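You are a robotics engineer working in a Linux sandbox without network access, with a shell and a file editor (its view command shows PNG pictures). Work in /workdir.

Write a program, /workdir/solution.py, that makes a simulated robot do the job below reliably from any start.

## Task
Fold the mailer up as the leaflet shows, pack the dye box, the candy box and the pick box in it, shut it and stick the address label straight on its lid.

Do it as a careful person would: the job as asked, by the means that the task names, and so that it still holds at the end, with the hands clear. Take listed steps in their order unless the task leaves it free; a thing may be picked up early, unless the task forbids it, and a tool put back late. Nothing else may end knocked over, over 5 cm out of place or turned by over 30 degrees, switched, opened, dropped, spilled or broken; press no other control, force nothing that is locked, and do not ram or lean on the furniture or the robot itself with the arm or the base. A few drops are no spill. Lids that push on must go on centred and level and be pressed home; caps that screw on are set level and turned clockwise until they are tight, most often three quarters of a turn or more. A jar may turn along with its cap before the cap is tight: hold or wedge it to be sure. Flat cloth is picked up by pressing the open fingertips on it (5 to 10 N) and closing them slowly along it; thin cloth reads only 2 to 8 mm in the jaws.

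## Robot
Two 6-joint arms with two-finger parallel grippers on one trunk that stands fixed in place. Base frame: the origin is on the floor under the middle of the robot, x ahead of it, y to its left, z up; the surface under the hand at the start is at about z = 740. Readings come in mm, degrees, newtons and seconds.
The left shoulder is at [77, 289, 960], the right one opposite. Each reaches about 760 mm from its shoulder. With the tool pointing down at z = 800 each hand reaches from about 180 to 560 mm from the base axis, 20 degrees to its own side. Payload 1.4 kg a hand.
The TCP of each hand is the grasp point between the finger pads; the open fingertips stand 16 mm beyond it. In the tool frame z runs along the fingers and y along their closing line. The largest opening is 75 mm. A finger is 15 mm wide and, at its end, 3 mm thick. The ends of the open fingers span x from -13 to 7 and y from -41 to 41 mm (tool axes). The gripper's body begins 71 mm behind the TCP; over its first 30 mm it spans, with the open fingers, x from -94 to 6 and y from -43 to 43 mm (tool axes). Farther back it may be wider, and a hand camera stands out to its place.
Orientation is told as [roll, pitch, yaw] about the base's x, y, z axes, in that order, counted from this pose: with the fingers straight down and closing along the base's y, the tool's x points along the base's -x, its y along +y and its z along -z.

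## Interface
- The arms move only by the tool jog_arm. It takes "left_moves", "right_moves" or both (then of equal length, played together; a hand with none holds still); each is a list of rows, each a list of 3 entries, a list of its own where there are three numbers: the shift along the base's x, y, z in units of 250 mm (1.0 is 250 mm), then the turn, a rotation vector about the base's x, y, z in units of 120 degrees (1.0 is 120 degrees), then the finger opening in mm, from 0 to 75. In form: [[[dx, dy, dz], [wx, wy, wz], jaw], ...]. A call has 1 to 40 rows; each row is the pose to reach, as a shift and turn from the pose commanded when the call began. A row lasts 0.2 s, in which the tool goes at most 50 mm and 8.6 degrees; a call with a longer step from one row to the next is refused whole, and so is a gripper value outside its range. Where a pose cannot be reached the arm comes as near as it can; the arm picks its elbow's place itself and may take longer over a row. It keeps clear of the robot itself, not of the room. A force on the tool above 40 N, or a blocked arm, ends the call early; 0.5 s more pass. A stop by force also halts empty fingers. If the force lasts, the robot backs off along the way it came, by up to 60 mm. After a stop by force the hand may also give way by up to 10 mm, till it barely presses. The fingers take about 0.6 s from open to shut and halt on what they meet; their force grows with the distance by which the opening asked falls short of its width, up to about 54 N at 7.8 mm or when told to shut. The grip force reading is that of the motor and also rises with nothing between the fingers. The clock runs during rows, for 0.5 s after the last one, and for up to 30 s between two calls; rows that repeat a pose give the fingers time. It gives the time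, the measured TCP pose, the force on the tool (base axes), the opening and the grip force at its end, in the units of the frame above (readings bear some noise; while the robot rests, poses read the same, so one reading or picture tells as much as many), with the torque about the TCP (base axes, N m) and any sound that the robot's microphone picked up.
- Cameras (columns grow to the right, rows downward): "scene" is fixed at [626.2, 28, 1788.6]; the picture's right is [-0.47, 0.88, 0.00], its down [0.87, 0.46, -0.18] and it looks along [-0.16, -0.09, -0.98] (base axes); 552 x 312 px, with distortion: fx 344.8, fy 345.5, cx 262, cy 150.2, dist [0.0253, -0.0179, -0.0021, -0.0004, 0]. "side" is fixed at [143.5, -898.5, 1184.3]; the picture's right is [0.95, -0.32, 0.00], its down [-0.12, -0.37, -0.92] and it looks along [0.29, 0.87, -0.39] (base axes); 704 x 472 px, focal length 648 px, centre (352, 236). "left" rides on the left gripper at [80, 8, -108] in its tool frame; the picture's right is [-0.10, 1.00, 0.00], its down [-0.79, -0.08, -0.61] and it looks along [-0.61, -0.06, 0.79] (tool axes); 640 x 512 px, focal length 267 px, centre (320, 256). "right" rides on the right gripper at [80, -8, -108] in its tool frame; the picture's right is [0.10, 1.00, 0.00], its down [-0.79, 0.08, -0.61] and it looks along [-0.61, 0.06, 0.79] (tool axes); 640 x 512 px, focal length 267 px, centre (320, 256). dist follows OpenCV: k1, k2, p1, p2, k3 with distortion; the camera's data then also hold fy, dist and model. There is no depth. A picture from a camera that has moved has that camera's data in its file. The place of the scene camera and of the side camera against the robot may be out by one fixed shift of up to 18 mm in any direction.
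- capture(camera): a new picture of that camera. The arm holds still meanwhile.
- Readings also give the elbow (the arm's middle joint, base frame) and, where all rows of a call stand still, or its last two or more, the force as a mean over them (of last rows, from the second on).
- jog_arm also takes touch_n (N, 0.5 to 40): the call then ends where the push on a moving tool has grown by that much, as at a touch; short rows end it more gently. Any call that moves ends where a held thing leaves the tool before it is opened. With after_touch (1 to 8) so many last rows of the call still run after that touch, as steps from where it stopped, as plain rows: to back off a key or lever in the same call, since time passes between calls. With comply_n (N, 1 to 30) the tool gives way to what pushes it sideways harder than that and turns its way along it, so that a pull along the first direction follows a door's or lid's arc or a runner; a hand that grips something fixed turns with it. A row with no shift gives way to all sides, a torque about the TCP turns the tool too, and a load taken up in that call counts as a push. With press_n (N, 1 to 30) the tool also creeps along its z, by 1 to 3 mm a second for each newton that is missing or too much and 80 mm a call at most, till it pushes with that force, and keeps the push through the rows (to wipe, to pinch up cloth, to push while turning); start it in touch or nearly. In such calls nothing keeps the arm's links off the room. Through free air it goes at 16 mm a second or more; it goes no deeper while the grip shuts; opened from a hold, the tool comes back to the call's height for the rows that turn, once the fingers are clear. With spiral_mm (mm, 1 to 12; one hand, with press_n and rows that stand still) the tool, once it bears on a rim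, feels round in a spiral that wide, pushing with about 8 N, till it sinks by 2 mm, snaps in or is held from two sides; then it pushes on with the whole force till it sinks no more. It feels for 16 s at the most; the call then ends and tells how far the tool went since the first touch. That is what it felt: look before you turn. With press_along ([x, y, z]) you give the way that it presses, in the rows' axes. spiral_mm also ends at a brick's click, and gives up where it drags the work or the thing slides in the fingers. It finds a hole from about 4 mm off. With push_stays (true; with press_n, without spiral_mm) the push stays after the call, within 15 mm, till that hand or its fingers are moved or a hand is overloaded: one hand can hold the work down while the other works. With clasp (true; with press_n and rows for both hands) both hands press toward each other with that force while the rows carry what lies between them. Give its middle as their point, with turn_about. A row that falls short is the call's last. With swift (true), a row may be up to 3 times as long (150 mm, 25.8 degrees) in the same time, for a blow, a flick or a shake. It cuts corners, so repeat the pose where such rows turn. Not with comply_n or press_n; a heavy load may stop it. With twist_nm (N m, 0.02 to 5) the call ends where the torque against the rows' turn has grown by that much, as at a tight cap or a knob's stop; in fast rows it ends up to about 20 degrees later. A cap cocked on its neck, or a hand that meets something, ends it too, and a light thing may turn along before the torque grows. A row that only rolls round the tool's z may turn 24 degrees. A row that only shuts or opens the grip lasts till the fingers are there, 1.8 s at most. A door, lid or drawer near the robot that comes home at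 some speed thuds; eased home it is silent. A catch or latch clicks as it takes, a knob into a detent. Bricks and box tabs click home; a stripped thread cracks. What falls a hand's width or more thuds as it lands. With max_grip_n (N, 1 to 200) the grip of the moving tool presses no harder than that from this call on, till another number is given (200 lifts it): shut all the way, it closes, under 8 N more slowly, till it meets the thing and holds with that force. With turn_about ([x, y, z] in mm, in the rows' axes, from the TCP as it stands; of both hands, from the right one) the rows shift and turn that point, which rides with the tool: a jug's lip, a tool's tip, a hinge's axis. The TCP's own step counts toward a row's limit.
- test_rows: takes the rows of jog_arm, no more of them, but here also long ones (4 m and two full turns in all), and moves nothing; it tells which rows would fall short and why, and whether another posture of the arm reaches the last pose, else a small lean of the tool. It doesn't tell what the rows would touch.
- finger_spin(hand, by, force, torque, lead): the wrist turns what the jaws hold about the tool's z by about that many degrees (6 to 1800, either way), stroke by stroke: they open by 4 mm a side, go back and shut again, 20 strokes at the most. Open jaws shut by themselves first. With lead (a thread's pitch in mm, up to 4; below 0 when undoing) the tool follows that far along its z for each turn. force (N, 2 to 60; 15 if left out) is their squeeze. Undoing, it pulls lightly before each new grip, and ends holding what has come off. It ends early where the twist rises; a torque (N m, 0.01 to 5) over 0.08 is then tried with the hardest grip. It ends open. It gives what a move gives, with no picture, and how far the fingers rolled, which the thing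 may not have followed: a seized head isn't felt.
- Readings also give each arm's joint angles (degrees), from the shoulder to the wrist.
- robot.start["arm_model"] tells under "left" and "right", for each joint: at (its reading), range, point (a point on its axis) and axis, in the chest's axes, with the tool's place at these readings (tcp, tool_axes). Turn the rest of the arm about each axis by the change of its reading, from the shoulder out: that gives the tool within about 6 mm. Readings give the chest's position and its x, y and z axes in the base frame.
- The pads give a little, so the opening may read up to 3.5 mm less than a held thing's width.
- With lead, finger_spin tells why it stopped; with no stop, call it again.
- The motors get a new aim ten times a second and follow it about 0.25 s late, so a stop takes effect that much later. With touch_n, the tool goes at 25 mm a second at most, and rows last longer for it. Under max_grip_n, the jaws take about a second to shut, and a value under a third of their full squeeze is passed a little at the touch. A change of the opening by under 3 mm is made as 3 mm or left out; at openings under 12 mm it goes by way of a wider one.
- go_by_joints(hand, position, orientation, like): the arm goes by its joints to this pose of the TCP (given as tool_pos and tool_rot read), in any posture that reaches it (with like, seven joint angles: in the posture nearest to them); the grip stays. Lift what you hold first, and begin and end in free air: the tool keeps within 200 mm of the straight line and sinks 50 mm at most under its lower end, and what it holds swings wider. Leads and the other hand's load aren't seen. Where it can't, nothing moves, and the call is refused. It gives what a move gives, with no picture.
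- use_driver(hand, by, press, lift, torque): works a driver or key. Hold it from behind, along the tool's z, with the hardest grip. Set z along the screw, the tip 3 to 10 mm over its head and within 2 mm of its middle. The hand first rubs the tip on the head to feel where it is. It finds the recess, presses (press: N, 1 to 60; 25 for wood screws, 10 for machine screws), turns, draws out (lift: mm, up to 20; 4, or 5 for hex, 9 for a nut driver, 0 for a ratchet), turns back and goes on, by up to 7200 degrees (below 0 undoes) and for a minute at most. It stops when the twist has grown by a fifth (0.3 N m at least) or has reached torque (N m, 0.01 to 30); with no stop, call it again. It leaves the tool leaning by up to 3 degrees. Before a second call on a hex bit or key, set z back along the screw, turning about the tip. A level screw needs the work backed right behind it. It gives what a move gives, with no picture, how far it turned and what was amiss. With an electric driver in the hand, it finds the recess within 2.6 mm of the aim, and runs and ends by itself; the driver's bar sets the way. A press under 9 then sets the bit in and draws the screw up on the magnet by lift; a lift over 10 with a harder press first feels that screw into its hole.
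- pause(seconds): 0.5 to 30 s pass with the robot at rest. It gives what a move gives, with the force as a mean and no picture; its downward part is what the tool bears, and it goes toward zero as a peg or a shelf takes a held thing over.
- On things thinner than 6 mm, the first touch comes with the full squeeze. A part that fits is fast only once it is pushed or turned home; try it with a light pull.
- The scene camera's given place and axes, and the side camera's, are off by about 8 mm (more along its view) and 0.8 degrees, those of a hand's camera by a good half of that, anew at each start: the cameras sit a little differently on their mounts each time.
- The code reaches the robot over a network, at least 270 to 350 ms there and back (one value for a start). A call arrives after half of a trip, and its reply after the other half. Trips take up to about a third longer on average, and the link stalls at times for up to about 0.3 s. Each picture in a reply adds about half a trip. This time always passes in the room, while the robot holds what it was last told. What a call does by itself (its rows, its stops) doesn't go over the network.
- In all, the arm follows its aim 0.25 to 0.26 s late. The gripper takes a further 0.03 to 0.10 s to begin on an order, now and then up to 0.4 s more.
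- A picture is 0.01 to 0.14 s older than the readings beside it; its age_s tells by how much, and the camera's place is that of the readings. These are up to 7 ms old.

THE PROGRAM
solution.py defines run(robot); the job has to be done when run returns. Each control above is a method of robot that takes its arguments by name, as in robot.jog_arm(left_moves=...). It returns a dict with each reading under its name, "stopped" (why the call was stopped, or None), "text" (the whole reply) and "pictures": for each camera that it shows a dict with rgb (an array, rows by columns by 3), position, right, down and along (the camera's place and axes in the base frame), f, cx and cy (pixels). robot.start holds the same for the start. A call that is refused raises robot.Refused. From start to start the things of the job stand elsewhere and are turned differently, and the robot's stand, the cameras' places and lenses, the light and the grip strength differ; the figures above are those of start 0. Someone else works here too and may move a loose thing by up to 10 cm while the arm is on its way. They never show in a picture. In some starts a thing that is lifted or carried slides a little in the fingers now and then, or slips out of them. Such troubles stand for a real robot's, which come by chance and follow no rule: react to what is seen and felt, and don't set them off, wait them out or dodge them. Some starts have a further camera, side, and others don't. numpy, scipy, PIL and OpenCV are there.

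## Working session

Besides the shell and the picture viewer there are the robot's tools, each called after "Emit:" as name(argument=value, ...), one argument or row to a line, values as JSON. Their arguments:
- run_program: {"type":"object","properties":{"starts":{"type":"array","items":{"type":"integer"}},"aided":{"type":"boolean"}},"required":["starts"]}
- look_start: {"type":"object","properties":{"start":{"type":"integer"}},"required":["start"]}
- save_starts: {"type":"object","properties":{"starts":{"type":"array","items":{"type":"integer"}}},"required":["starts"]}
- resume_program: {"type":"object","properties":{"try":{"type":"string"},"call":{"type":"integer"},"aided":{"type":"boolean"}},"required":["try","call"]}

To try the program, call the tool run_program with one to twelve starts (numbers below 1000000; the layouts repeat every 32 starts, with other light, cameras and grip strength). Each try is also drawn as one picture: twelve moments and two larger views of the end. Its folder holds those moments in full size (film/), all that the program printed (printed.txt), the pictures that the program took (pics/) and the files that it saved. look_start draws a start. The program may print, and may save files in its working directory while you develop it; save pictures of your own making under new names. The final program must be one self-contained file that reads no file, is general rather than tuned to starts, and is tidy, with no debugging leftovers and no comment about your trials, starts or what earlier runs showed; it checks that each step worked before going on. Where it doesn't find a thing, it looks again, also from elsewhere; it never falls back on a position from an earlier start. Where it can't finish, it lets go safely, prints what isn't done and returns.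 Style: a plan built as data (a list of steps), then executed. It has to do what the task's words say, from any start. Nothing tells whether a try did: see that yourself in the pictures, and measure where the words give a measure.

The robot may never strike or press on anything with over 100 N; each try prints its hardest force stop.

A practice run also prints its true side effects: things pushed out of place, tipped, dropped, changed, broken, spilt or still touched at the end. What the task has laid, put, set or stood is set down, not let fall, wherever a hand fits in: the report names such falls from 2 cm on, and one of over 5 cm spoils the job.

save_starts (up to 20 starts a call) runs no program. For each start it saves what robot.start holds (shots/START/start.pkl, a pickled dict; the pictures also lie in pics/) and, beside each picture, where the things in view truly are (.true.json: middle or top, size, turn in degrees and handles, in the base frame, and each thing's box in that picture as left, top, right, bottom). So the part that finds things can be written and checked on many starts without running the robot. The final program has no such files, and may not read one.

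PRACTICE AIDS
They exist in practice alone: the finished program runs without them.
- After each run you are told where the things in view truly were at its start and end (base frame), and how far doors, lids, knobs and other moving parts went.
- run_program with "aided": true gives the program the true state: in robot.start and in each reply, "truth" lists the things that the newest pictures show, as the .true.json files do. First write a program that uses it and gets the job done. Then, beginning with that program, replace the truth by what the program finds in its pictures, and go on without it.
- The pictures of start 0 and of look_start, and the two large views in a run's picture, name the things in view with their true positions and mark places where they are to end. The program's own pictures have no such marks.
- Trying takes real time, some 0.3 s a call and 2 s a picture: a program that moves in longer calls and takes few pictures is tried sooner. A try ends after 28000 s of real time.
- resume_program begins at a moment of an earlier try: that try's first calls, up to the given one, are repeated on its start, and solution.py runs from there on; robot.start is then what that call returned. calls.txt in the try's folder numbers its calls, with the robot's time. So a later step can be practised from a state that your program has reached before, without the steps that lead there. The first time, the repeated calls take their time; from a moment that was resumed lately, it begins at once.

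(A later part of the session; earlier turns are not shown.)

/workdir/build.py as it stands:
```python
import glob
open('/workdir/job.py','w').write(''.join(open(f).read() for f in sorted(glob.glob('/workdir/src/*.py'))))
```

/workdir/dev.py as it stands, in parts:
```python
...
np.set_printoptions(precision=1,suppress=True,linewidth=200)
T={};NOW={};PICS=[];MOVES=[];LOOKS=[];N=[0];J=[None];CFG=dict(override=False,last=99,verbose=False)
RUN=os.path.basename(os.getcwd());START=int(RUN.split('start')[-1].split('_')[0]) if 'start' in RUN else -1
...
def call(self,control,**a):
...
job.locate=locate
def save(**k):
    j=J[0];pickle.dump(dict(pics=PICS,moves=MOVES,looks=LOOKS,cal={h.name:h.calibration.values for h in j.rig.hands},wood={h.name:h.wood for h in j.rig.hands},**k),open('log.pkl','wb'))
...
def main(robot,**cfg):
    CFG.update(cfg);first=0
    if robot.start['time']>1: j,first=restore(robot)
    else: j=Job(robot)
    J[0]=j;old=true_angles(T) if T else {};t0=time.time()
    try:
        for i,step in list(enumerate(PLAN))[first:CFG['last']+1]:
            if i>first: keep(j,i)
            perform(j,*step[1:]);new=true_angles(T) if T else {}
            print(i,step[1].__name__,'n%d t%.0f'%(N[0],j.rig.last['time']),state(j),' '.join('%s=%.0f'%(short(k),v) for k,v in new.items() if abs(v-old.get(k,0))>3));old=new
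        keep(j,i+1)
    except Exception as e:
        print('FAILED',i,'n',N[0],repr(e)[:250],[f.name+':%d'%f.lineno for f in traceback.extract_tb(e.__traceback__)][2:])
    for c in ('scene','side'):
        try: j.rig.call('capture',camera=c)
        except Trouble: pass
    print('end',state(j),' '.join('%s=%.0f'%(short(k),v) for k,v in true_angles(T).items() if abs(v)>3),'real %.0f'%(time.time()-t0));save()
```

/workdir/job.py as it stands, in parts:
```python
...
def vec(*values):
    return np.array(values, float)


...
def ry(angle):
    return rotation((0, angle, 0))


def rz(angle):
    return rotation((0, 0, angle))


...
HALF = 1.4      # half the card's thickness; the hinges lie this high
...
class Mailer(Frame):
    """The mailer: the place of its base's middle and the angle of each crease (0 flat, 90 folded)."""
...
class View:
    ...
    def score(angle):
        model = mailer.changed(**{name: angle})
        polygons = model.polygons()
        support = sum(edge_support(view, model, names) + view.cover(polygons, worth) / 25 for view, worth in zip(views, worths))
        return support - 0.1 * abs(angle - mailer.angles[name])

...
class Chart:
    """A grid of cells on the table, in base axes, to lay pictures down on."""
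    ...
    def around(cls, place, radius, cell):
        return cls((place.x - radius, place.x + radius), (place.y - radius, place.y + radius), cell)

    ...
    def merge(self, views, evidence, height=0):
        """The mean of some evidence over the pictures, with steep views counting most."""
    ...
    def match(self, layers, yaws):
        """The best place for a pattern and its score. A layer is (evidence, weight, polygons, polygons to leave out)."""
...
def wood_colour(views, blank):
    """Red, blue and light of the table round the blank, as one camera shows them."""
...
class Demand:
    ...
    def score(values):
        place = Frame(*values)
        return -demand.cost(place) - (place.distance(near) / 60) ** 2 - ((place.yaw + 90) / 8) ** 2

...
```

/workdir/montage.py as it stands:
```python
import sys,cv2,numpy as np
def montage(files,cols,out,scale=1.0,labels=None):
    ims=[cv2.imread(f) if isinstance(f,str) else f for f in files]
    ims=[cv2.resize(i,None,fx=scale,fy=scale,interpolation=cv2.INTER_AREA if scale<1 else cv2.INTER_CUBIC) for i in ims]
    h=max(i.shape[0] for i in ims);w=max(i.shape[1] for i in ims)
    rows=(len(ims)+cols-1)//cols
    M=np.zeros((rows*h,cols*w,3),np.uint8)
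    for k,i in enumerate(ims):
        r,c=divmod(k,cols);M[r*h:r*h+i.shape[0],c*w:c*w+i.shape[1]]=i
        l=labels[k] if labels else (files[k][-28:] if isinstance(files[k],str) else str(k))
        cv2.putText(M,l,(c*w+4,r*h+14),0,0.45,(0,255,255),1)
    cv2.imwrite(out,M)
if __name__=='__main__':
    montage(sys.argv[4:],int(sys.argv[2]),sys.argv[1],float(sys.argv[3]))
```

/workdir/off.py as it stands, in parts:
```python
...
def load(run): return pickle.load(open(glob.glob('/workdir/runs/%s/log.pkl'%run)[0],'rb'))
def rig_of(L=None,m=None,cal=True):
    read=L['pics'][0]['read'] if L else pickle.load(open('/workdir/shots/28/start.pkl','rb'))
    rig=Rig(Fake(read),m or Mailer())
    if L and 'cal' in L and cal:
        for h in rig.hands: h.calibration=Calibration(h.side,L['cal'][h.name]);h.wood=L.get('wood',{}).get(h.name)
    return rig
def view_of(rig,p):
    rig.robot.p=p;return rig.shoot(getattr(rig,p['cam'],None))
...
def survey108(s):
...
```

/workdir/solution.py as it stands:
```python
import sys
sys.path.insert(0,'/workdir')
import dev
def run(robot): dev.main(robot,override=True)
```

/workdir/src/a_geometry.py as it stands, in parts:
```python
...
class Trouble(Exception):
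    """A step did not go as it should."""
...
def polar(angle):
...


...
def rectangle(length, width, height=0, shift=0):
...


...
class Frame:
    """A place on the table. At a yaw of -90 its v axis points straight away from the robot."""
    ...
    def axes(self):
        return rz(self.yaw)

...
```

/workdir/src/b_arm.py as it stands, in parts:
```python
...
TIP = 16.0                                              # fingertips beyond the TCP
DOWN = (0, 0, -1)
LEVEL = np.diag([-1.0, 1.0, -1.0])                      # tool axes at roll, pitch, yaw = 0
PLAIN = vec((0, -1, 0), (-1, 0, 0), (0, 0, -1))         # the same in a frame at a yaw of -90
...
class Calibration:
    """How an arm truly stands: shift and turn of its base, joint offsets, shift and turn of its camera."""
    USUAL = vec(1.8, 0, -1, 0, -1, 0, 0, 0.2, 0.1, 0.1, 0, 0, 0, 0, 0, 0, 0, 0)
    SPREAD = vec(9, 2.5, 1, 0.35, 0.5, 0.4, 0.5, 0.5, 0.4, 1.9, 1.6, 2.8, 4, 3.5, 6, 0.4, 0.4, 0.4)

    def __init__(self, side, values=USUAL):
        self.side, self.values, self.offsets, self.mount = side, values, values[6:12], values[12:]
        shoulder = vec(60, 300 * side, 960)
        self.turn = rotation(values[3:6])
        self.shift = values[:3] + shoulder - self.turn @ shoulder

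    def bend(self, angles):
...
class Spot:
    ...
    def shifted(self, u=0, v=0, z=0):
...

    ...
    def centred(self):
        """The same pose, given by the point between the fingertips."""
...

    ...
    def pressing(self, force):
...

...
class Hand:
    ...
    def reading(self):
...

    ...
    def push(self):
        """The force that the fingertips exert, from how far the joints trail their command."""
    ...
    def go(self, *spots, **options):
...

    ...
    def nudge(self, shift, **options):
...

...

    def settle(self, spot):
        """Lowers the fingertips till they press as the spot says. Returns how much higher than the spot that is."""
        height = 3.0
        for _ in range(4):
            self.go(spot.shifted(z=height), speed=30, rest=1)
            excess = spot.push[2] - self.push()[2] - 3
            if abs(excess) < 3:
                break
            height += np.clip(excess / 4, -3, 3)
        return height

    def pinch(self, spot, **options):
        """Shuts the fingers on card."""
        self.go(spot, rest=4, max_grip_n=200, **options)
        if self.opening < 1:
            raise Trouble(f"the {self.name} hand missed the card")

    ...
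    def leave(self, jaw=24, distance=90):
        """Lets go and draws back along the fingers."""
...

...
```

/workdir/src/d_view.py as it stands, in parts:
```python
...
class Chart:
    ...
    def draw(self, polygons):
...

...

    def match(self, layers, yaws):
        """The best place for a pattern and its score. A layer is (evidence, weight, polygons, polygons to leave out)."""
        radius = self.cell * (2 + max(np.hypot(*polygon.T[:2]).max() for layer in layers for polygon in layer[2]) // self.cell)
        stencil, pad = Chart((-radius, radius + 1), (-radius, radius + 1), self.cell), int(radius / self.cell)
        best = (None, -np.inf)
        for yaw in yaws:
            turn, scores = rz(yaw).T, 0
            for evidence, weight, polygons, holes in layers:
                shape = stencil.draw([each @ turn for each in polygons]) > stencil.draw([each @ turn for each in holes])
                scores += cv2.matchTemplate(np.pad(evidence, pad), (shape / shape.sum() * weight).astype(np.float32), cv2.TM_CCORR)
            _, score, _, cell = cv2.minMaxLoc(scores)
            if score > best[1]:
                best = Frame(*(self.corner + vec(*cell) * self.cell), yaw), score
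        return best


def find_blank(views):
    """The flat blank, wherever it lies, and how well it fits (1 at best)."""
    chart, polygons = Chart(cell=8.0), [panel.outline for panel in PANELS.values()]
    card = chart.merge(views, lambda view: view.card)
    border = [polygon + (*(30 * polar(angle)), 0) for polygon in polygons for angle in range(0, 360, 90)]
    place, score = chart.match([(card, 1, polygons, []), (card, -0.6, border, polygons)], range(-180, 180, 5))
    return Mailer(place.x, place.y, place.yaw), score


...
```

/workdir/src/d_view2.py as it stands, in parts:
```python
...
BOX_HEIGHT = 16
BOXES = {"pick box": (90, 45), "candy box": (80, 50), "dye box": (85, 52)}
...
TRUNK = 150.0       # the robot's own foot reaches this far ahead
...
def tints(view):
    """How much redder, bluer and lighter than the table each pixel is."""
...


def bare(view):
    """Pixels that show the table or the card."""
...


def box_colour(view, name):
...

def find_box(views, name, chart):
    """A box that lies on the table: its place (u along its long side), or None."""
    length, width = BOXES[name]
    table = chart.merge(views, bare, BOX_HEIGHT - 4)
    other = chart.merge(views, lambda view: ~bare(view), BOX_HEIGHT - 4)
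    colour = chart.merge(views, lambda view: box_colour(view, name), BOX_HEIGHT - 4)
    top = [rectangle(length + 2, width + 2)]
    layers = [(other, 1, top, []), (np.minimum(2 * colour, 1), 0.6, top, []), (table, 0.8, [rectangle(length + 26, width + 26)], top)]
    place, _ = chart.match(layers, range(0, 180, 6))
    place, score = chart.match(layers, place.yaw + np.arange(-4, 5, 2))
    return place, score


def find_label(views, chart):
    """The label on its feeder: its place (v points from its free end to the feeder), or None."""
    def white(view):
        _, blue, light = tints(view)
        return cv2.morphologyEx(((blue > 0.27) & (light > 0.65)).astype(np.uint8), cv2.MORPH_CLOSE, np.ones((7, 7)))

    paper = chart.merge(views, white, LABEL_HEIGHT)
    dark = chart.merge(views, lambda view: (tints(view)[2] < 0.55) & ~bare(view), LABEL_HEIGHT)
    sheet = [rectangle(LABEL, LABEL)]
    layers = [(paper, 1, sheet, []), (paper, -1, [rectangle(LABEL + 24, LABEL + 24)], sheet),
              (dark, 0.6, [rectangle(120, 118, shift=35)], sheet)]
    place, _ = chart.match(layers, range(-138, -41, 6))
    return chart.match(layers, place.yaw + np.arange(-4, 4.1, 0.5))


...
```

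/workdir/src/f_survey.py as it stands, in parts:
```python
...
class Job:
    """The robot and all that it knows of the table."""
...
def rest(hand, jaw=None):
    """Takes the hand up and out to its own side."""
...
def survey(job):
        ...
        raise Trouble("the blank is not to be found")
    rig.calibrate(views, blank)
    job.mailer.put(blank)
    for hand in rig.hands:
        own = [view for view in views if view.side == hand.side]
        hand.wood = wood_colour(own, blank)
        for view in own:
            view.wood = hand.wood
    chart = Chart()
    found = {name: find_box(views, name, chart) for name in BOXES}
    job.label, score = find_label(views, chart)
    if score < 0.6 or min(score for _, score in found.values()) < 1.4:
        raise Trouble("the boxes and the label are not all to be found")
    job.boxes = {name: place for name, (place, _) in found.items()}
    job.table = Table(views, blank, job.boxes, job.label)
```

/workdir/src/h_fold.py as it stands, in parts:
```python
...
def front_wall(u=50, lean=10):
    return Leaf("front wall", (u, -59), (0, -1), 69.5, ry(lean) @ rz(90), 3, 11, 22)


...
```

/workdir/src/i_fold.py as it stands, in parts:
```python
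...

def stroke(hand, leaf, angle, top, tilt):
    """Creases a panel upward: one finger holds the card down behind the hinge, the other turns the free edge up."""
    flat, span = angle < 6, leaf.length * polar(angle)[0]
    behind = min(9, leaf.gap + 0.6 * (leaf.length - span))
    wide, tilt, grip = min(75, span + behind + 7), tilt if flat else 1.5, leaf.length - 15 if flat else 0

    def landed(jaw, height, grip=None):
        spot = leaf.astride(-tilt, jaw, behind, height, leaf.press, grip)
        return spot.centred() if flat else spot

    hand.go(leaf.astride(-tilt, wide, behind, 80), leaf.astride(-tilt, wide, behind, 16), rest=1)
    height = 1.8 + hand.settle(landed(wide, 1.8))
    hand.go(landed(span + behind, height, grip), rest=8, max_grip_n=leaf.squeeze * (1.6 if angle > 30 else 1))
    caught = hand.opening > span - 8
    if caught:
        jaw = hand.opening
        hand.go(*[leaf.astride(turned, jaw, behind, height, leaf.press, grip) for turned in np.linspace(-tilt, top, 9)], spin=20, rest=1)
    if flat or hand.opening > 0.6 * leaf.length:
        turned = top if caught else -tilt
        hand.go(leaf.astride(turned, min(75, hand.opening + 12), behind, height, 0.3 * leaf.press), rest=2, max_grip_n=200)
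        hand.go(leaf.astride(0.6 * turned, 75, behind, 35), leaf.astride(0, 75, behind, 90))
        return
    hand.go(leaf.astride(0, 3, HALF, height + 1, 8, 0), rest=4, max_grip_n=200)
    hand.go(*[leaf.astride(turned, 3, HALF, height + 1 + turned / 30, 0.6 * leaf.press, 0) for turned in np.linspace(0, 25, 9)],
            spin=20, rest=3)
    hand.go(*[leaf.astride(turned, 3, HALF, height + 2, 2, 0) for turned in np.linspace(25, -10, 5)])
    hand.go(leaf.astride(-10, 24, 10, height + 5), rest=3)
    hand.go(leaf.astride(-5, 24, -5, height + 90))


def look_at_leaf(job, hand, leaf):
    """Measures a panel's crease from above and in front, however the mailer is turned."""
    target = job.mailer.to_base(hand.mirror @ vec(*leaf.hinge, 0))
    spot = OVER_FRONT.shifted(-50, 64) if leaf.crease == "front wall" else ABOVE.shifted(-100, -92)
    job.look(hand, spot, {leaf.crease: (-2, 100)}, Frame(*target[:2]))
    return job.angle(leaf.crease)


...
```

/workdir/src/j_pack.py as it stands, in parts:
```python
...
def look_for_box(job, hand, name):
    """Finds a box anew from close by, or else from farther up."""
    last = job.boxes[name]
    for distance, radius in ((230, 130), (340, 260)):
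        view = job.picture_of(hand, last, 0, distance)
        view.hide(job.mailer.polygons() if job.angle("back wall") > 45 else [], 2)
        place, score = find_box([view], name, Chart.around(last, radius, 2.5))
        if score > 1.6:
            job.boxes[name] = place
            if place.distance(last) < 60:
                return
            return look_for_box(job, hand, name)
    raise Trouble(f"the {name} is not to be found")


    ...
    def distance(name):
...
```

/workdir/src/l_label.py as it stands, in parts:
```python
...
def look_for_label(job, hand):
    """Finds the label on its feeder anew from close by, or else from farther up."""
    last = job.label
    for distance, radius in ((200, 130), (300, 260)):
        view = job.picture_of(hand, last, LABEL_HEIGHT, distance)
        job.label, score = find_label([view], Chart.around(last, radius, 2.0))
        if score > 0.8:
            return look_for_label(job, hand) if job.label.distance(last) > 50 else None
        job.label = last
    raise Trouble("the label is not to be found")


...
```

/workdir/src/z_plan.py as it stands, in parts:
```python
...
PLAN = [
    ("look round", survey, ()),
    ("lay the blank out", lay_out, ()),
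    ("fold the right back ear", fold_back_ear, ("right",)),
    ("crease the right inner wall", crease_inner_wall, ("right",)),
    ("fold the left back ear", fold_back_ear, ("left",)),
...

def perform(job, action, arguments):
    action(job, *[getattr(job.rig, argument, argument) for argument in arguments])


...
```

View /workdir/v/a.png

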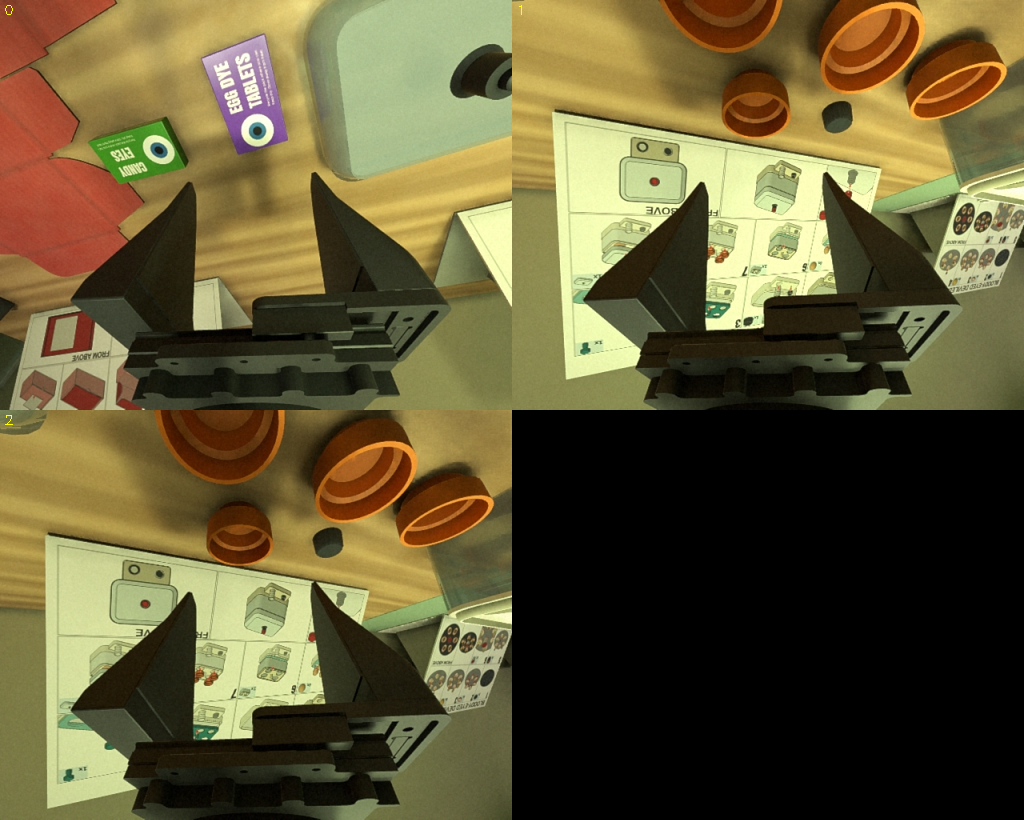

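```bash
cd /workdir; cat > ed.py <<'E'
def sub(f,a,b):
    f='/workdir/src/'+f;s=open(f).read();assert s.count(a)==1,(f,s.count(a),a);open(f,'w').write(s.replace(a,b,1))
def between(f,a,b,new):
    f='/workdir/src/'+f;s=open(f).read();i=s.index(a);k=s.index(b,i+1) if b else len(s);open(f,'w').write(s[:i]+new+s[k:])
E
python3 - <<'E'
from ed import *
sub('b_arm.py','1.9, 1.6, 2.8, 4, 3.5, 6, 0.4','1.9, 1.6, 2.8, 3, 3.5, 12, 0.4')
sub('b_arm.py','''        self.side, self.values, self.offsets, self.mount = side, values, values[6:12], values[12:]
''','''        self.side, self.values, self.offsets = side, values, values[6:12]
        self.mount = np.r_[ry(-CAMERA_PITCH) @ values[12:15], values[15:]]
''')
sub('b_arm.py','''DOWN = (0, 0, -1)
''','''CAMERA_PITCH = 37.7
DOWN = (0, 0, -1)
''')
between('b_arm.py','    def settle(self, spot):','    def pinch(','''    def miss(self, spot):
        """Goes to a spot in free air. Returns how far the joints' friction keeps the tip from it, along u and v."""
        self.go(spot, speed=60, rest=2)
        return np.clip(spot.tip - self.spot(spot.finger).tip, -4, 4)[:2]

    def settle(self, spot):
        """Lowers the fingertips till they press as the spot says. Returns how much higher than the spot that is."""
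        height, touch = 3.0, [spot.pressing(0).shifted(z=-3)] * 2
        for _ in range(4):
            self.go(*touch, spot.shifted(z=height), speed=30, rest=1)
            excess, touch = spot.push[2] - self.push()[2] - 3, []
            if abs(excess) < 3:
                break
            height += np.clip(excess / 4, -3, 3)
        return height

''')
between('d_view2.py','def find_box(','def find_label(','''def find_box(views, name, chart):
    """A box that lies on the table, known by its size, its colour and the eye printed on it: its place and its score."""
    length, width = BOXES[name]
    table = chart.merge(views, bare, BOX_HEIGHT - 4)
    other = chart.merge(views, lambda view: ~bare(view), BOX_HEIGHT - 4)
    colour = chart.merge(views, lambda view: box_colour(view, name), BOX_HEIGHT - 4)
    eye = chart.merge(views, lambda view: tints(view)[1] > 0.22, BOX_HEIGHT)
    top = [rectangle(length + 2, width + 2)]
    layers = [(other, 1, top, []), (np.minimum(2 * colour, 1), 0.6, top, []), (table, 0.8, [rectangle(length + 26, width + 26)], top),
              (np.minimum(1.5 * eye, 1), 0.5, [rectangle(20, 20) + (0.27 * length, 0, 0)], [])]
    place, _ = chart.match(layers, range(0, 360, 6))
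    return chart.match(layers, place.yaw + np.arange(-4, 5, 2))


''')
sub('f_survey.py','''    chart = Chart()
    found''','''    chart = Chart((TRUNK - 20, 850), (blank.y - 480, blank.y + 480))
    found''')
between('i_fold.py','def stroke(','def look_at_leaf(','''def stroke(hand, leaf, angle, top, tilt):
    """Creases a panel upward: one finger holds the card down behind the hinge, the other turns the free edge up."""
    flat, span = angle < 6, leaf.length * polar(angle)[0]
    behind = leaf.gap if flat else min(9, 75 - span)
    wide, tilt, grip = min(75, span + behind + 7), tilt if flat else 1.5, leaf.length - 15 if flat else 0
    astride = leaf.astride(-tilt, wide, behind if flat else wide - span - 7, 9)
    hand.go(astride.shifted(z=70), astride.shifted(z=12))
    miss = hand.miss(astride)

    def landed(jaw, height, grip=None):
        spot = leaf.astride(-tilt, jaw, behind, height, leaf.press, grip).shifted(*miss)
        return spot.centred() if flat else spot

    if not flat:
        hand.go(landed(wide, 9).pressing(0), speed=30, rest=1)
    height = 1.8 + hand.settle(landed(wide, 1.8))
    hand.go(landed(span + behind, height, grip), rest=8, max_grip_n=leaf.squeeze * (1.6 if angle > 30 else 1))
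    caught = hand.opening > span - 8
    if caught:
        jaw = hand.opening
        hand.go(*[leaf.astride(turned, jaw, behind, height, leaf.press, grip) for turned in np.linspace(-tilt, top, 9)], spin=20, rest=1)
    if not caught or flat or hand.opening > 0.6 * leaf.length or angle < 25:
        turned, jaw = top if caught else -tilt, hand.opening
        eased = leaf.astride(turned, jaw, behind, height + 1, 0, grip)
        hand.go(eased, eased, leaf.astride(turned, min(75, jaw + 12), behind, height + 2), rest=2, max_grip_n=leaf.squeeze)
        hand.go(leaf.astride(0.6 * turned, 75, behind, 35), leaf.astride(0, 75, behind, 90), max_grip_n=200)
        return
    hand.go(leaf.astride(0, 3, HALF, height + 1, 8, 0), rest=4, max_grip_n=200)
    hand.go(*[leaf.astride(turned, 3, HALF, height + 1 + turned / 30, 0.6 * leaf.press, 0) for turned in np.linspace(0, 25, 9)],
            spin=20, rest=3)
    hand.go(*[leaf.astride(turned, 3, HALF, height + 2, 2, 0) for turned in np.linspace(25, -10, 5)])
    hand.go(leaf.astride(-10, 24, 10, height + 5), rest=3)
    hand.go(leaf.astride(-5, 24, -5, height + 90))


''')
sub('h_fold.py','ry(lean) @ rz(90), 3, 11, 22)','ry(lean) @ rz(90), 2, 11, 20)')
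between('z_plan.py','def perform(',None,'''def let_go(job):
    """Opens the fingers a little and takes both hands up, clear of the work."""
    for hand in job.rig.hands:
        for _ in range(3):
            try:
                hand.aim = hand.reading()
                hand.nudge((0, 0, 4), speed=20, max_grip_n=200)
                hand.leave(min(75, hand.opening + 16), np.clip(180 - hand.spot().tip[2], 1, 70))
                rest(hand)
                break
            except Trouble as trouble:
                print(f"While letting go: {trouble}")


def perform(job, title, action, arguments, attempts=3):
    """Does one step of the plan, and begins it anew if it goes wrong. Tells whether it is done."""
    for _ in range(attempts):
        try:
            action(job, *[getattr(job.rig, argument, argument) for argument in arguments])
            return True
        except Trouble as trouble:
            print(f"Could not {title}: {trouble}")
            let_go(job)
    return False


def run(robot):
    job = Job(robot)
    for index, step in enumerate(PLAN):
        if not perform(job, *step):
            print("Not done:", ", ".join(title for title, _, _ in PLAN[index:]))
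            return
''')
s=open('dev.py').read()
s=s.replace("            perform(j,*step[1:]);new","            if not perform(j,*step,attempts=CFG['attempts']): raise RuntimeError('step')\n            new").replace("verbose=False)","verbose=False,attempts=2)")
s=s.replace("def save(**k):","""_let_go=job.let_go
def let_go(j):
    print('   n',N[0],[f.name+':%d'%f.lineno for f in traceback.extract_tb(sys.exc_info()[2])][1:4])
    try: j.rig.call('capture',camera='scene')
    except Trouble: pass
    _let_go(j)
job.let_go=let_go
def save(**k):""")
open('dev.py','w').write(s)
E
python3 build.py; python3 t5.py | cut -c1-150; python3 - <<'E'
from off import *
for s in (7,28,18,25):
    L=load('109_start%d'%s);rig=rig_of(L);out=[]
    for p in L['pics']:
        if p['n']>47 and p['cam'] in('left','right') and p['read'][p['cam']+'_opening']>70:
            v=view_of(rig,p);c=v.position+v.axes@vec(0,-.55,1)*(v.position[2]-740)/-(v.axes@vec(0,-.55,1))[2]
            out.append('%d '%p['n']+' '.join('%.2f'%find_box([v],n,Chart.around(Frame(*c[:2]),130,2.5))[1] for n in BOXES))
    print(s,out)
E
```

```text
7 20 Frame(x=np.float64(308.0), y=np.float64(-118.0), yaw=-90) [-5.1  4.6  0.5]
left [-0.6 -1.1 -1.  -0.  -1.6  0.1 -0.1  0.8  1.   0.6  1.4 -0.2 -0.5  0.6  0.8 -0.   0.3 -0.6]
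right [ 0.6  1.1 -1.2 -0.5 -0.6 -0.4 -0.5 -0.1  1.3  0.9 -2.3 -1.2  0.2  1.4  1.8 -1.2 -1.8 -0. ]
pick box Frame(x=np.float64(460.0), y=np.float64(-390.0), yaw=np.int64(62)) 2.49552059173584 [462.0, -398.0, 748.0]
candy box Frame(x=np.float64(460.0), y=np.float64(106.0), yaw=np.int64(90)) 2.6101839542388916 [470.0, 99.0, 748.0]
dye box Frame(x=np.float64(452.0), y=np.float64(226.0), yaw=np.int64(178)) 2.642038345336914 [461.0, 221.0, 748.0]
(Frame(x=np.float64(568.0), y=np.float64(-398.0), yaw=np.float64(-86.0)), 1.256817102432251) {'name': 'address label', 'centre': [569.0, -409.0, 815.0
28 21 Frame(x=np.float64(404.0), y=np.float64(-46.0), yaw=-90) [-3.2  0.1  0.1]
left [-0.2 -0.4 -0.4  0.4 -0.7  0.  -0.   0.7 -0.2  0.3  0.1  0.1 -0.4 -1.3 -1.6  0.5 -1.4 -0.2]
right [ 0.2  0.4 -0.9 -0.5 -1.9 -0.1 -0.1  1.   0.8  0.4 -0.4  0.3  0.  -0.  -0.8 -0.9 -0.8  0.2]
pick box Frame(x=np.float64(312.0), y=np.float64(-386.0), yaw=np.int64(358)) 2.4617555141448975 [312.0, -389.0, 748.0]
candy box Frame(x=np.float64(416.0), y=np.float64(258.0), yaw=np.int64(68)) 2.643847942352295 [419.0, 259.0, 748.0]
dye box Frame(x=np.float64(292.0), y=np.float64(174.0), yaw=np.int64(74)) 2.681119441986084 [297.0, 176.0, 748.0]
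(Frame(x=np.float64(556.0), y=np.float64(-282.0), yaw=np.float64(-122.5)), 1.3389999866485596) {'name': 'address label', 'centre': [557.0, -285.0, 815
18 22 Frame(x=np.float64(356.0), y=np.float64(-46.0), yaw=-75) [-2.3 -4.2 -0.4]
left [-0.  -0.5 -0.2 -0.3 -1.   0.1 -0.1  0.4  1.4 -0.3 -1.1 -0.   0.6 -1.   0.3 -0.3  0.6  0.3]
right [ 0.   0.5 -0.4  0.1 -0.6 -0.1 -0.1 -0.1  0.9  0.3  0.5 -0.3  1.3  0.3  0.7 -0.9  0.4  1. ]
pick box Frame(x=np.float64(464.0), y=np.float64(-354.0), yaw=np.int64(344)) 2.581608295440674 [468.0, -352.0, 748.0]
candy box Frame(x=np.float64(492.0), y=np.float64(238.0), yaw=np.int64(52)) 2.5753302574157715 [491.0, 242.0, 748.0]
dye box Frame(x=np.float64(368.0), y=np.float64(242.0), yaw=np.int64(168)) 2.7000412940979004 [370.0, 246.0, 748.0]
(Frame(x=np.float64(572.0), y=np.float64(-322.0), yaw=np.float64(-89.5)), 1.1924611330032349) {'name': 'address label', 'centre': [573.0, -320.0, 815.
25 21 Frame(x=np.float64(380.0), y=np.float64(-46.0), yaw=-90) [ 1.6 -1.3 -0.6]
left [-0.  -0.8  0.2  0.2 -1.2 -0.4  0.5  0.6 -0.1 -0.3  0.3  0.2  1.6  0.6  0.1 -0.3 -0.3  0.6]
right [ 0.   0.8 -0.5 -0.3  0.4  0.4  0.5 -1.3  0.2  0.1  1.1  0.1 -0.6 -0.9 -0.5  0.2  0.5  0. ]
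pick box Frame(x=np.float64(264.0), y=np.float64(-306.0), yaw=np.int64(254)) 2.3633086681365967 [265.0, -307.0, 748.0]
candy box Frame(x=np.float64(544.0), y=np.float64(194.0), yaw=np.int64(248)) 2.6269121170043945 [541.0, 200.0, 748.0]
dye box Frame(x=np.float64(296.0), y=np.float64(286.0), yaw=np.int64(82)) 2.696927547454834 [292.0, 290.0, 748.0]
(Frame(x=np.float64(564.0), y=np.float64(-318.0), yaw=np.float64(-86.0)), 1.4224176406860352) {'name': 'address label', 'centre': [562.0, -318.0, 815.
7 ['50 2.14 2.22 2.78', '61 2.15 2.12 2.61', '64 2.07 2.67 2.20', '75 2.11 2.59 2.23', '78 2.03 1.75 1.74', '85 2.00 1.60 1.62', '92 2.00 1.62 1.63', '99 2.00 1.65 1.61', '106 2.05 1.74 1.72', '113 2.08 1.52 1.54', '120 2.06 1.55 1.58', '127 1.83 1.60 1.56']
28 ['50 2.27 1.95 1.98', '53 2.14 2.24 2.62', '64 2.05 2.16 2.48', '67 2.07 2.55 2.09', '78 1.97 2.42 1.92']
18 ['48 1.32 1.32 1.32', '50 1.32 1.32 1.32', '54 2.13 2.23 2.74', '65 2.03 2.09 2.56', '68 2.31 2.01 1.98', '71 2.07 2.65 2.19']
25 ['50 2.28 2.03 2.04', '61 2.55 1.99 2.02', '64 2.14 2.24 2.70', '67 2.06 2.64 2.18']
```

```bash
cd /workdir; python3 - <<'E'
from ed import *
between('d_view.py','    def match(self','def find_blank(','''    def match(self, layers, yaws):
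        """The best place for a pattern, and the mean of each layer's evidence there.

        A layer is (evidence, weight, polygons, polygons to leave out).
        """
        radius = self.cell * (2 + max(np.hypot(*polygon.T[:2]).max() for layer in layers for polygon in layer[2]) // self.cell)
        stencil, pad = Chart((-radius, radius + 1), (-radius, radius + 1), self.cell), int(radius / self.cell)
        found = []
        for yaw in yaws:
            turn, means = rz(yaw).T, []
            for evidence, _, polygons, holes in layers:
                shape = stencil.draw([each @ turn for each in polygons]) > stencil.draw([each @ turn for each in holes])
                means.append(cv2.matchTemplate(np.pad(evidence, pad), (shape / shape.sum()).astype(np.float32), cv2.TM_CCORR))
            _, score, _, cell = cv2.minMaxLoc(sum(layer[1] * mean for layer, mean in zip(layers, means)))
            found.append((score, Frame(*(self.corner + vec(*cell) * self.cell), yaw), vec(*[mean[cell[::-1]] for mean in means])))
        return max(found, key=lambda each: each[0])[1:]


''')
sub('d_view.py','''    place, score = chart.match([(card, 1, polygons, []), (card, -0.6, border, polygons)], range(-180, 180, 5))
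    return Mailer(place.x, place.y, place.yaw), score''','''    place, (inside, outside) = chart.match([(card, 1, polygons, []), (card, -0.6, border, polygons)], range(-180, 180, 5))
    return Mailer(place.x, place.y, place.yaw), inside - 0.6 * outside''')
E
python3 build.py; python3 - <<'E'
from off import *
from t5 import resurvey
np.set_printoptions(precision=2)
for s in (7,28,18,25):
    L=load('109_start%d'%s);rig=rig_of(L);out=[]
    for p in L['pics']:
        if 47<p['n']<100 and p['cam'] in('left','right') and p['read'][p['cam']+'_opening']>70:
            v=view_of(rig,p);c=v.position+v.axes@vec(0,-.55,1)*(v.position[2]-740)/-(v.axes@vec(0,-.55,1))[2]
            print(s,p['n'],*[find_box([v],n,Chart.around(Frame(*c[:2]),130,2.5))[1] for n in BOXES])
for s in (0,1,2,14,15,19,27,29):
    rig,b,views=survey108(s)
    for h in rig.hands:
        own=[v for v in views if v.side==h.side];w=wood_colour(own,b)
        for v in own: v.wood=w
    print(s,*[find_box(views,n,Chart((130,850),(b.y-480,b.y+480)))[1] for n in BOXES],find_label(views,Chart())[1])
E
```

```text
7 50 [ 0.95 -0.    0.86  1.  ] [1.  0.  0.9 1. ] [0.99 0.87 0.96 1.  ]
7 61 [1.   0.   0.81 1.  ] [0.99 0.   0.78 1.  ] [0.99 0.72 0.86 1.  ]
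7 64 [0.91 0.   0.84 0.99] [0.99 0.79 0.91 0.96] [0.95 0.   0.96 0.98]
7 75 [ 0.9  -0.    0.89  1.  ] [1.   0.6  0.91 1.  ] [0.93 0.02 0.99 1.  ]
7 78 [0.9  0.89 0.76 0.  ] [0.98 0.01 0.33 1.  ] [0.97 0.   0.34 1.  ]
7 85 [0.92 0.92 0.66 0.  ] [0.95 0.   0.24 0.91] [0.95 0.   0.27 0.93]
7 92 [ 0.92  0.91  0.66 -0.  ] [0.87 0.01 0.35 0.92] [0.94 0.   0.27 0.94]
7 99 [0.91 0.91 0.68 0.  ] [0.89 0.01 0.34 0.98] [0.95 0.   0.25 0.93]
28 50 [0.83 0.45 0.87 0.94] [0.82 0.   0.83 0.95] [0.8  0.   0.88 0.95]
28 53 [ 0.87 -0.    0.96  1.  ] [ 0.96 -0.    0.97  1.  ] [0.88 0.77 0.98 1.  ]
28 64 [0.83 0.   0.9  1.  ] [0.89 0.   0.96 1.  ] [0.81 0.62 0.99 1.  ]
28 67 [0.84 0.   0.94 0.96] [0.9  0.65 0.98 0.96] [0.84 0.   0.98 0.94]
28 78 [ 0.9  -0.    0.98  0.56] [0.91 0.7  0.98 0.62] [ 0.81 -0.    1.    0.62]
18 48 [0.02 0.   0.99 1.  ] [0.02 0.   0.99 1.  ] [0.02 0.   0.99 1.  ]
18 50 [0.02 0.   1.   1.  ] [0.02 0.   1.   1.  ] [0.02 0.   1.   1.  ]
18 54 [ 0.94 -0.    0.87  1.  ] [0.97 0.   0.95 1.  ] [0.95 0.82 0.99 1.  ]
18 65 [ 0.96 -0.    0.71  1.  ] [1.   0.   0.74 1.  ] [0.99 0.69 0.83 1.  ]
18 68 [0.8  0.45 0.93 1.  ] [0.8  0.   0.89 0.99] [0.76 0.   0.9  1.  ]
18 71 [0.91 0.   0.87 0.95] [0.99 0.8  0.91 0.92] [0.95 0.   0.98 0.93]
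25 50 [0.8  0.39 0.94 0.98] [ 0.82 -0.    0.91  0.97] [0.77 0.   0.97 0.99]
25 61 [0.9  0.69 0.94 0.98] [0.83 0.   0.83 0.99] [0.8  0.01 0.93 0.94]
25 64 [0.94 0.   0.87 1.  ] [0.97 0.   0.95 1.  ] [0.96 0.75 0.99 1.  ]
25 67 [0.88 0.   0.87 0.97] [0.98 0.71 0.96 0.96] [0.9  0.   0.99 0.98]
0 [0.92 0.81 0.87 0.91] [0.92 0.74 0.93 1.  ] [0.95 0.88 0.87 1.  ] [0.95 0.09 0.82]
1 [0.86 0.68 0.95 0.96] [0.96 0.87 0.89 0.91] [0.93 0.87 0.86 1.  ] [0.81 0.03 0.9 ]
2 [0.91 0.79 0.91 0.92] [0.95 0.83 0.84 1.  ] [0.95 0.86 0.82 1.  ] [0.91 0.03 0.89]
14 [0.93 0.84 0.89 0.9 ] [0.97 0.87 0.66 0.91] [0.9  0.88 0.76 1.  ] [0.87 0.05 0.73]
15 [0.89 0.82 0.89 0.95] [0.94 0.91 0.72 0.91] [0.81 0.88 0.86 1.  ] [0.87 0.12 0.65]
19 [0.82 0.62 0.81 0.97] [0.95 0.83 0.83 0.97] [0.93 0.83 0.9  1.  ] [0.7  0.02 0.78]
27 [0.86 0.73 0.9  0.98] [0.95 0.86 0.82 0.97] [0.92 0.85 0.89 1.  ] [0.95 0.04 0.82]
29 [0.84 0.63 0.89 1.  ] [0.97 0.82 0.79 0.93] [0.94 0.88 0.89 1.  ] [0.9  0.04 0.73]
```

```bash
cd /workdir; python3 - <<'E'
from ed import *
sub('d_view2.py',''': its place and its score."""''',''': its place, or None."""''')
sub('d_view2.py','''    return chart.match(layers, place.yaw + np.arange(-4, 5, 2))
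''','''    place, shares = chart.match(layers, place.yaw + np.arange(-4, 5, 2))
    return place if (shares > (0.55, 0.3, 0.45, 0.35)).all() else None
''')
sub('d_view2.py','''    return chart.match(layers, place.yaw + np.arange(-4, 4.1, 0.5))
''','''    place, (inside, outside, feeder) = chart.match(layers, place.yaw + np.arange(-4, 4.1, 0.5))
    return place if inside - outside > 0.45 and feeder > 0.35 else None
''')
between('f_survey.py','    found = {name',"    job.table = Table",'''    job.boxes, job.label = {name: find_box(views, name, chart) for name in BOXES}, find_label(views, chart)
    if job.label is None or None in job.boxes.values():
        raise Trouble("the boxes and the label are not all to be found")
''')
sub('j_pack.py','place, score = find_box','place = find_box')
sub('j_pack.py','if score > 1.6:','if place:')
between('l_label.py','        job.label, score','    raise Trouble("the label is not','''        place = find_label([view], Chart.around(last, radius, 2.0))
        if place:
            job.label = place
            return look_for_label(job, hand) if place.distance(last) > 50 else None
''')
E
python3 build.py; ls states | grep -E "_06_"
```

```text
109_start25_06_186_355.3.pkl
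109_start28_06_220_433.5.pkl
```

Emit:
resume_program(
  try="109_start25",
  call=186,
  aided=true,
)

```text
start 25: the program ran to its end; ended at 679 s after 143 calls; force stops 0; side effects: none; picture: runs/110_start25/film.png
truly, at the start (base frame, mm): mailer middle [381.0, -57.0, 741.0], turned -88.0 degrees; dye box middle [292.0, 290.0, 748.0], turned 80.0 degrees; mailer inside top [385.0, -57.0, 743.0], turned -88.0 degrees; candy box middle [541.0, 200.0, 748.0], turned 72.0 degrees; pick box middle [265.0, -307.0, 748.0], turned 70.0 degrees; address label middle [562.0, -318.0, 815.0], turned -86.0 degrees; mailer left front ear middle [284.0, 67.0, 741.0], turned to -0.0 degrees (shut 90.0, open 0.0); mailer left outer wall middle [376.0, 82.0, 741.0], turned to -0.0 degrees (shut 90.0, open 0.0); mailer left wall top middle [375.0, 120.0, 741.0], turned to 0.0 degrees (shut 90.0, open 0.0); mailer left inner wall middle [374.0, 158.0, 741.0], turned to 0.0 degrees (shut 90.0, open 0.0); mailer front wall middle [287.0, -60.0, 741.0], turned to 0.0 degrees (shut 90.0, open 0.0); mailer left back ear middle [469.0, 72.0, 741.0], turned to 0.0 degrees (shut 90.0, open 0.0); mailer right front ear middle [292.0, -186.0, 741.0], turned to -0.0 degrees (shut 90.0, open 0.0); mailer right wall top middle [386.0, -234.0, 741.0], turned to 0.0 degrees (shut 90.0, open 0.0); mailer right outer wall middle [385.0, -195.0, 741.0], turned to -0.0 degrees (shut 90.0, open 0.0); mailer right inner wall middle [387.0, -271.0, 741.0], turned to 0.0 degrees (shut 90.0, open 0.0)
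truly, at the end (base frame, mm): mailer middle [361.0, -39.0, 759.0], turned -96.0 degrees; dye box middle [292.0, 290.0, 748.0], turned 80.0 degrees; mailer inside top [365.0, -40.0, 759.0], turned -96.0 degrees; candy box middle [541.0, 200.0, 748.0], turned 72.0 degrees; pick box middle [426.0, -372.0, 748.0], turned -1.0 degrees; address label middle [562.0, -318.0, 815.0], turned -86.0 degrees; fresh egg middle [340.0, 406.0, 772.0], turned -90.0 degrees; fresh egg middle [268.0, 406.0, 772.0], turned -90.0 degrees; mailer right inner wall middle [343.0, -252.0, 770.0], turned to 17.9 degrees (shut 90.0, open 0.0); fresh egg middle [340.0, 468.0, 772.0], turned -90.0 degrees; fresh egg middle [268.0, 468.0, 772.0], turned -90.0 degrees; mailer right wall top middle [344.0, -215.0, 759.0], turned to 0.9 degrees (shut 90.0, open 0.0); pulp tray middle [304.0, 468.0, 749.0], turned -90.0 degrees; mailer right front ear middle [328.0, -138.0, 803.0], turned to 87.7 degrees (shut 90.0, open 0.0); mailer right outer wall middle [347.0, -177.0, 759.0], turned to -0.0 degrees (shut 90.0, open 0.0); mailer left inner wall middle [385.0, 172.0, 770.0], turned to 18.1 degrees (shut 90.0, open 0.0)
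truly, parts that move: mailer left front ear turns from 90 (shut) to 0 (open) degrees: -0 at the start, -43.7 to 157.6 on the way, 87.8 at the end; mailer left outer wall turns from 90 (shut) to 0 (open) degrees: -0 at the start, -1 to 3 on the way, 0.3 at the end; mailer left wall top turns from 90 (shut) to 0 (open) degrees: 0 at the start, -1.1 to 0.9 on the way, 0.9 at the end; mailer left inner wall turns from 90 (shut) to 0 (open) degrees: 0 at the start, 0 to 46 on the way, 18.1 at the end; mailer front wall turns from 90 (shut) to 0 (open) degrees: 0 at the start, 0 to 152.1 on the way, 85.8 at the end; mailer left back ear turns from 90 (shut) to 0 (open) degrees: 0 at the start, 0 to 159.6 on the way, 87.4 at the end; mailer right front ear turns from 90 (shut) to 0 (open) degrees: -0 at the start, -43.7 to 157.2 on the way, 87.7 at the end; mailer right wall top turns from 90 (shut) to 0 (open) degrees: 0 at the start, -0.6 to 1.1 on the way, 0.9 at the end
resumed 109_start25_06_186_355.3.pkl dt 0.3
6 fold_front_wall n253 t524 M 368,-40,-97 d4,-1,-0 RFE=-23 FW=86
   look 7 n 258 share 0.81 FW 86/86 RFE -4/-23
7 fold_front_ear n268 t568 M 369,-42,-97 d3,-2,-1 RFE=88 LFE=-23
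   look 9 n 273 share 0.73 FW 87/86 LFE -3/-23
8 fold_front_ear n283 t611 M 369,-40,-96 d3,0,-0 LFE=88
   look 12 n 293 share 0.27 BW 38/40 LBE 91/nan
   look 12 n 293 share 0.27 BW 38/40 LBE 91/nan
   look 13 n 295 share 0.29 BW 41/40 LBE 96/87
Could not raise the back wall: the mailer is not to be found
   n 297 ['raise_back_wall:1562', 'look:1070']
   look 16 n 312 share 0.31 BW -0/17 RBE 105/88
   look 16 n 312 share 0.31 BW -0/17 RBE 105/88
   look 17 n 314 share 0.38 BW -0/nan RBE 95/88
Could not raise the back wall: the mailer is not to be found
   n 316 ['raise_back_wall:1562', 'look:1070']
FAILED 9 n 327 RuntimeError('step') []
end M 366,-40,-97 d5,-1,-1 RFE=88 LIW=18 RIW=18 RBE=88 LBE=87 LFE=88 BW=17 FW=86 real 391
```

Emit:
resume_program(
  try="109_start28",
  call=220,
  aided=true,
)

```text
start 28: the program ran to its end; ended at 809 s after 211 calls; force stops 1, the hardest at 40 N; side effects: none; picture: runs/111_start28/film.png
truly, at the start (base frame, mm): mailer middle [398.0, -48.0, 741.0], turned -91.0 degrees; dye box middle [297.0, 176.0, 748.0], turned -103.0 degrees; mailer inside top [402.0, -48.0, 743.0], turned -91.0 degrees; candy box middle [419.0, 259.0, 748.0], turned -114.0 degrees; pick box middle [312.0, -389.0, 748.0], turned 175.0 degrees; address label middle [557.0, -285.0, 815.0], turned -121.0 degrees; mailer left front ear middle [308.0, 79.0, 741.0], turned to -0.0 degrees (shut 90.0, open 0.0); mailer right front ear middle [303.0, -173.0, 741.0], turned to -0.0 degrees (shut 90.0, open 0.0); mailer right outer wall middle [396.0, -187.0, 741.0], turned to -0.0 degrees (shut 90.0, open 0.0); mailer right wall top middle [395.0, -225.0, 741.0], turned to 0.0 degrees (shut 90.0, open 0.0); mailer left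 wall top middle [401.0, 128.0, 741.0], turned to 0.0 degrees (shut 90.0, open 0.0); mailer left outer wall middle [400.0, 90.0, 741.0], turned to -0.0 degrees (shut 90.0, open 0.0); mailer right inner wall middle [395.0, -263.0, 741.0], turned to 0.0 degrees (shut 90.0, open 0.0); mailer left inner wall middle [402.0, 166.0, 741.0], turned to 0.0 degrees (shut 90.0, open 0.0); mailer right back ear middle [489.0, -176.0, 741.0], turned to 0.0 degrees (shut 90.0, open 0.0); mailer front wall middle [304.0, -47.0, 741.0], turned to 0.0 degrees (shut 90.0, open 0.0)
truly, at the end (base frame, mm): mailer middle [454.0, -51.0, 742.0], turned -90.0 degrees; dye box middle [531.0, 222.0, 748.0], turned 90.0 degrees; mailer inside top [458.0, -51.0, 743.0], turned -90.0 degrees; candy box middle [636.0, 242.0, 748.0], turned -179.0 degrees; pick box middle [312.0, -389.0, 748.0], turned 175.0 degrees; address label middle [557.0, -285.0, 815.0], turned -121.0 degrees; fresh egg middle [318.0, 356.0, 772.0], turned -90.0 degrees; fresh egg middle [390.0, 356.0, 772.0], turned -90.0 degrees; fresh egg middle [318.0, 418.0, 772.0], turned -90.0 degrees; fresh egg middle [390.0, 418.0, 772.0], turned -90.0 degrees; pulp tray middle [354.0, 418.0, 749.0], turned -90.0 degrees; fresh egg middle [318.0, 480.0, 772.0], turned -90.0 degrees; fresh egg middle [390.0, 480.0, 772.0], turned -90.0 degrees; mailer right inner wall middle [454.0, -264.0, 751.0], turned to 16.8 degrees (shut 90.0, open 0.0); mailer right front ear middle [369.0, -177.0, 763.0], turned to 0.1 degrees (shut 90.0, open 0.0); mailer right wall top middle [454.0, -228.0, 742.0], turned to -0.8 degrees (shut 90.0, open 0.0)
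truly, parts that move: mailer left front ear turns from 90 (shut) to 0 (open) degrees: -0 at the start, -0 to 0.2 on the way, 0.1 at the end; mailer right front ear turns from 90 (shut) to 0 (open) degrees: -0 at the start, -0 to 0.4 on the way, 0.1 at the end; mailer right outer wall turns from 90 (shut) to 0 (open) degrees: -0 at the start, -0.1 to 0.6 on the way, 0 at the end; mailer right wall top turns from 90 (shut) to 0 (open) degrees: 0 at the start, -0.9 to 0.8 on the way, -0.8 at the end; mailer left wall top turns from 90 (shut) to 0 (open) degrees: 0 at the start, -1.3 to 3.3 on the way, -1.3 at the end; mailer left outer wall turns from 90 (shut) to 0 (open) degrees: -0 at the start, -0.1 to 0.6 on the way, 0.1 at the end; mailer right inner wall turns from 90 (shut) to 0 (open) degrees: 0 at the start, 0 to 45.5 on the way, 16.8 at the end; mailer left inner wall turns from 90 (shut) to 0 (open) degrees: 0 at the start, -0.1 to 43.2 on the way, 16.7 at the end
resumed 109_start28_06_220_433.5.pkl dt 0.4
Could not fold the front wall: the front wall does not come up
   n 328 ['fold_front_wall:1512', 'raise_leaf:1401']
Could not fold the front wall: the right hand was stopped: stopped in row 9 (right hand): the force on the tool passed its limit at 40 N (the readings are from after the stop); the commanded pose is now the measured one
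   n 418 ['fold_front_wall:1512', 'raise_leaf:1400', 'stroke:1368']
FAILED 6 n 429 RuntimeError('step') []
end M 456,-44,-87 d2,7,3 RIW=17 RBE=87 FW=44 LIW=17 LBE=87 real 382
```

```bash
cd /workdir; ls -ld --time-style=full-iso runs/11*/solution.py runs/11*/printed.txt | cut -c30-
```

```text
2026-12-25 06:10:44.214959107 +0000 runs/110_start25/printed.txt
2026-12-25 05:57:22.583669383 +0000 runs/110_start25/solution.py
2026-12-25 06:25:13.638990884 +0000 runs/111_start28/printed.txt
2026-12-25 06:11:41.454641420 +0000 runs/111_start28/solution.py
```

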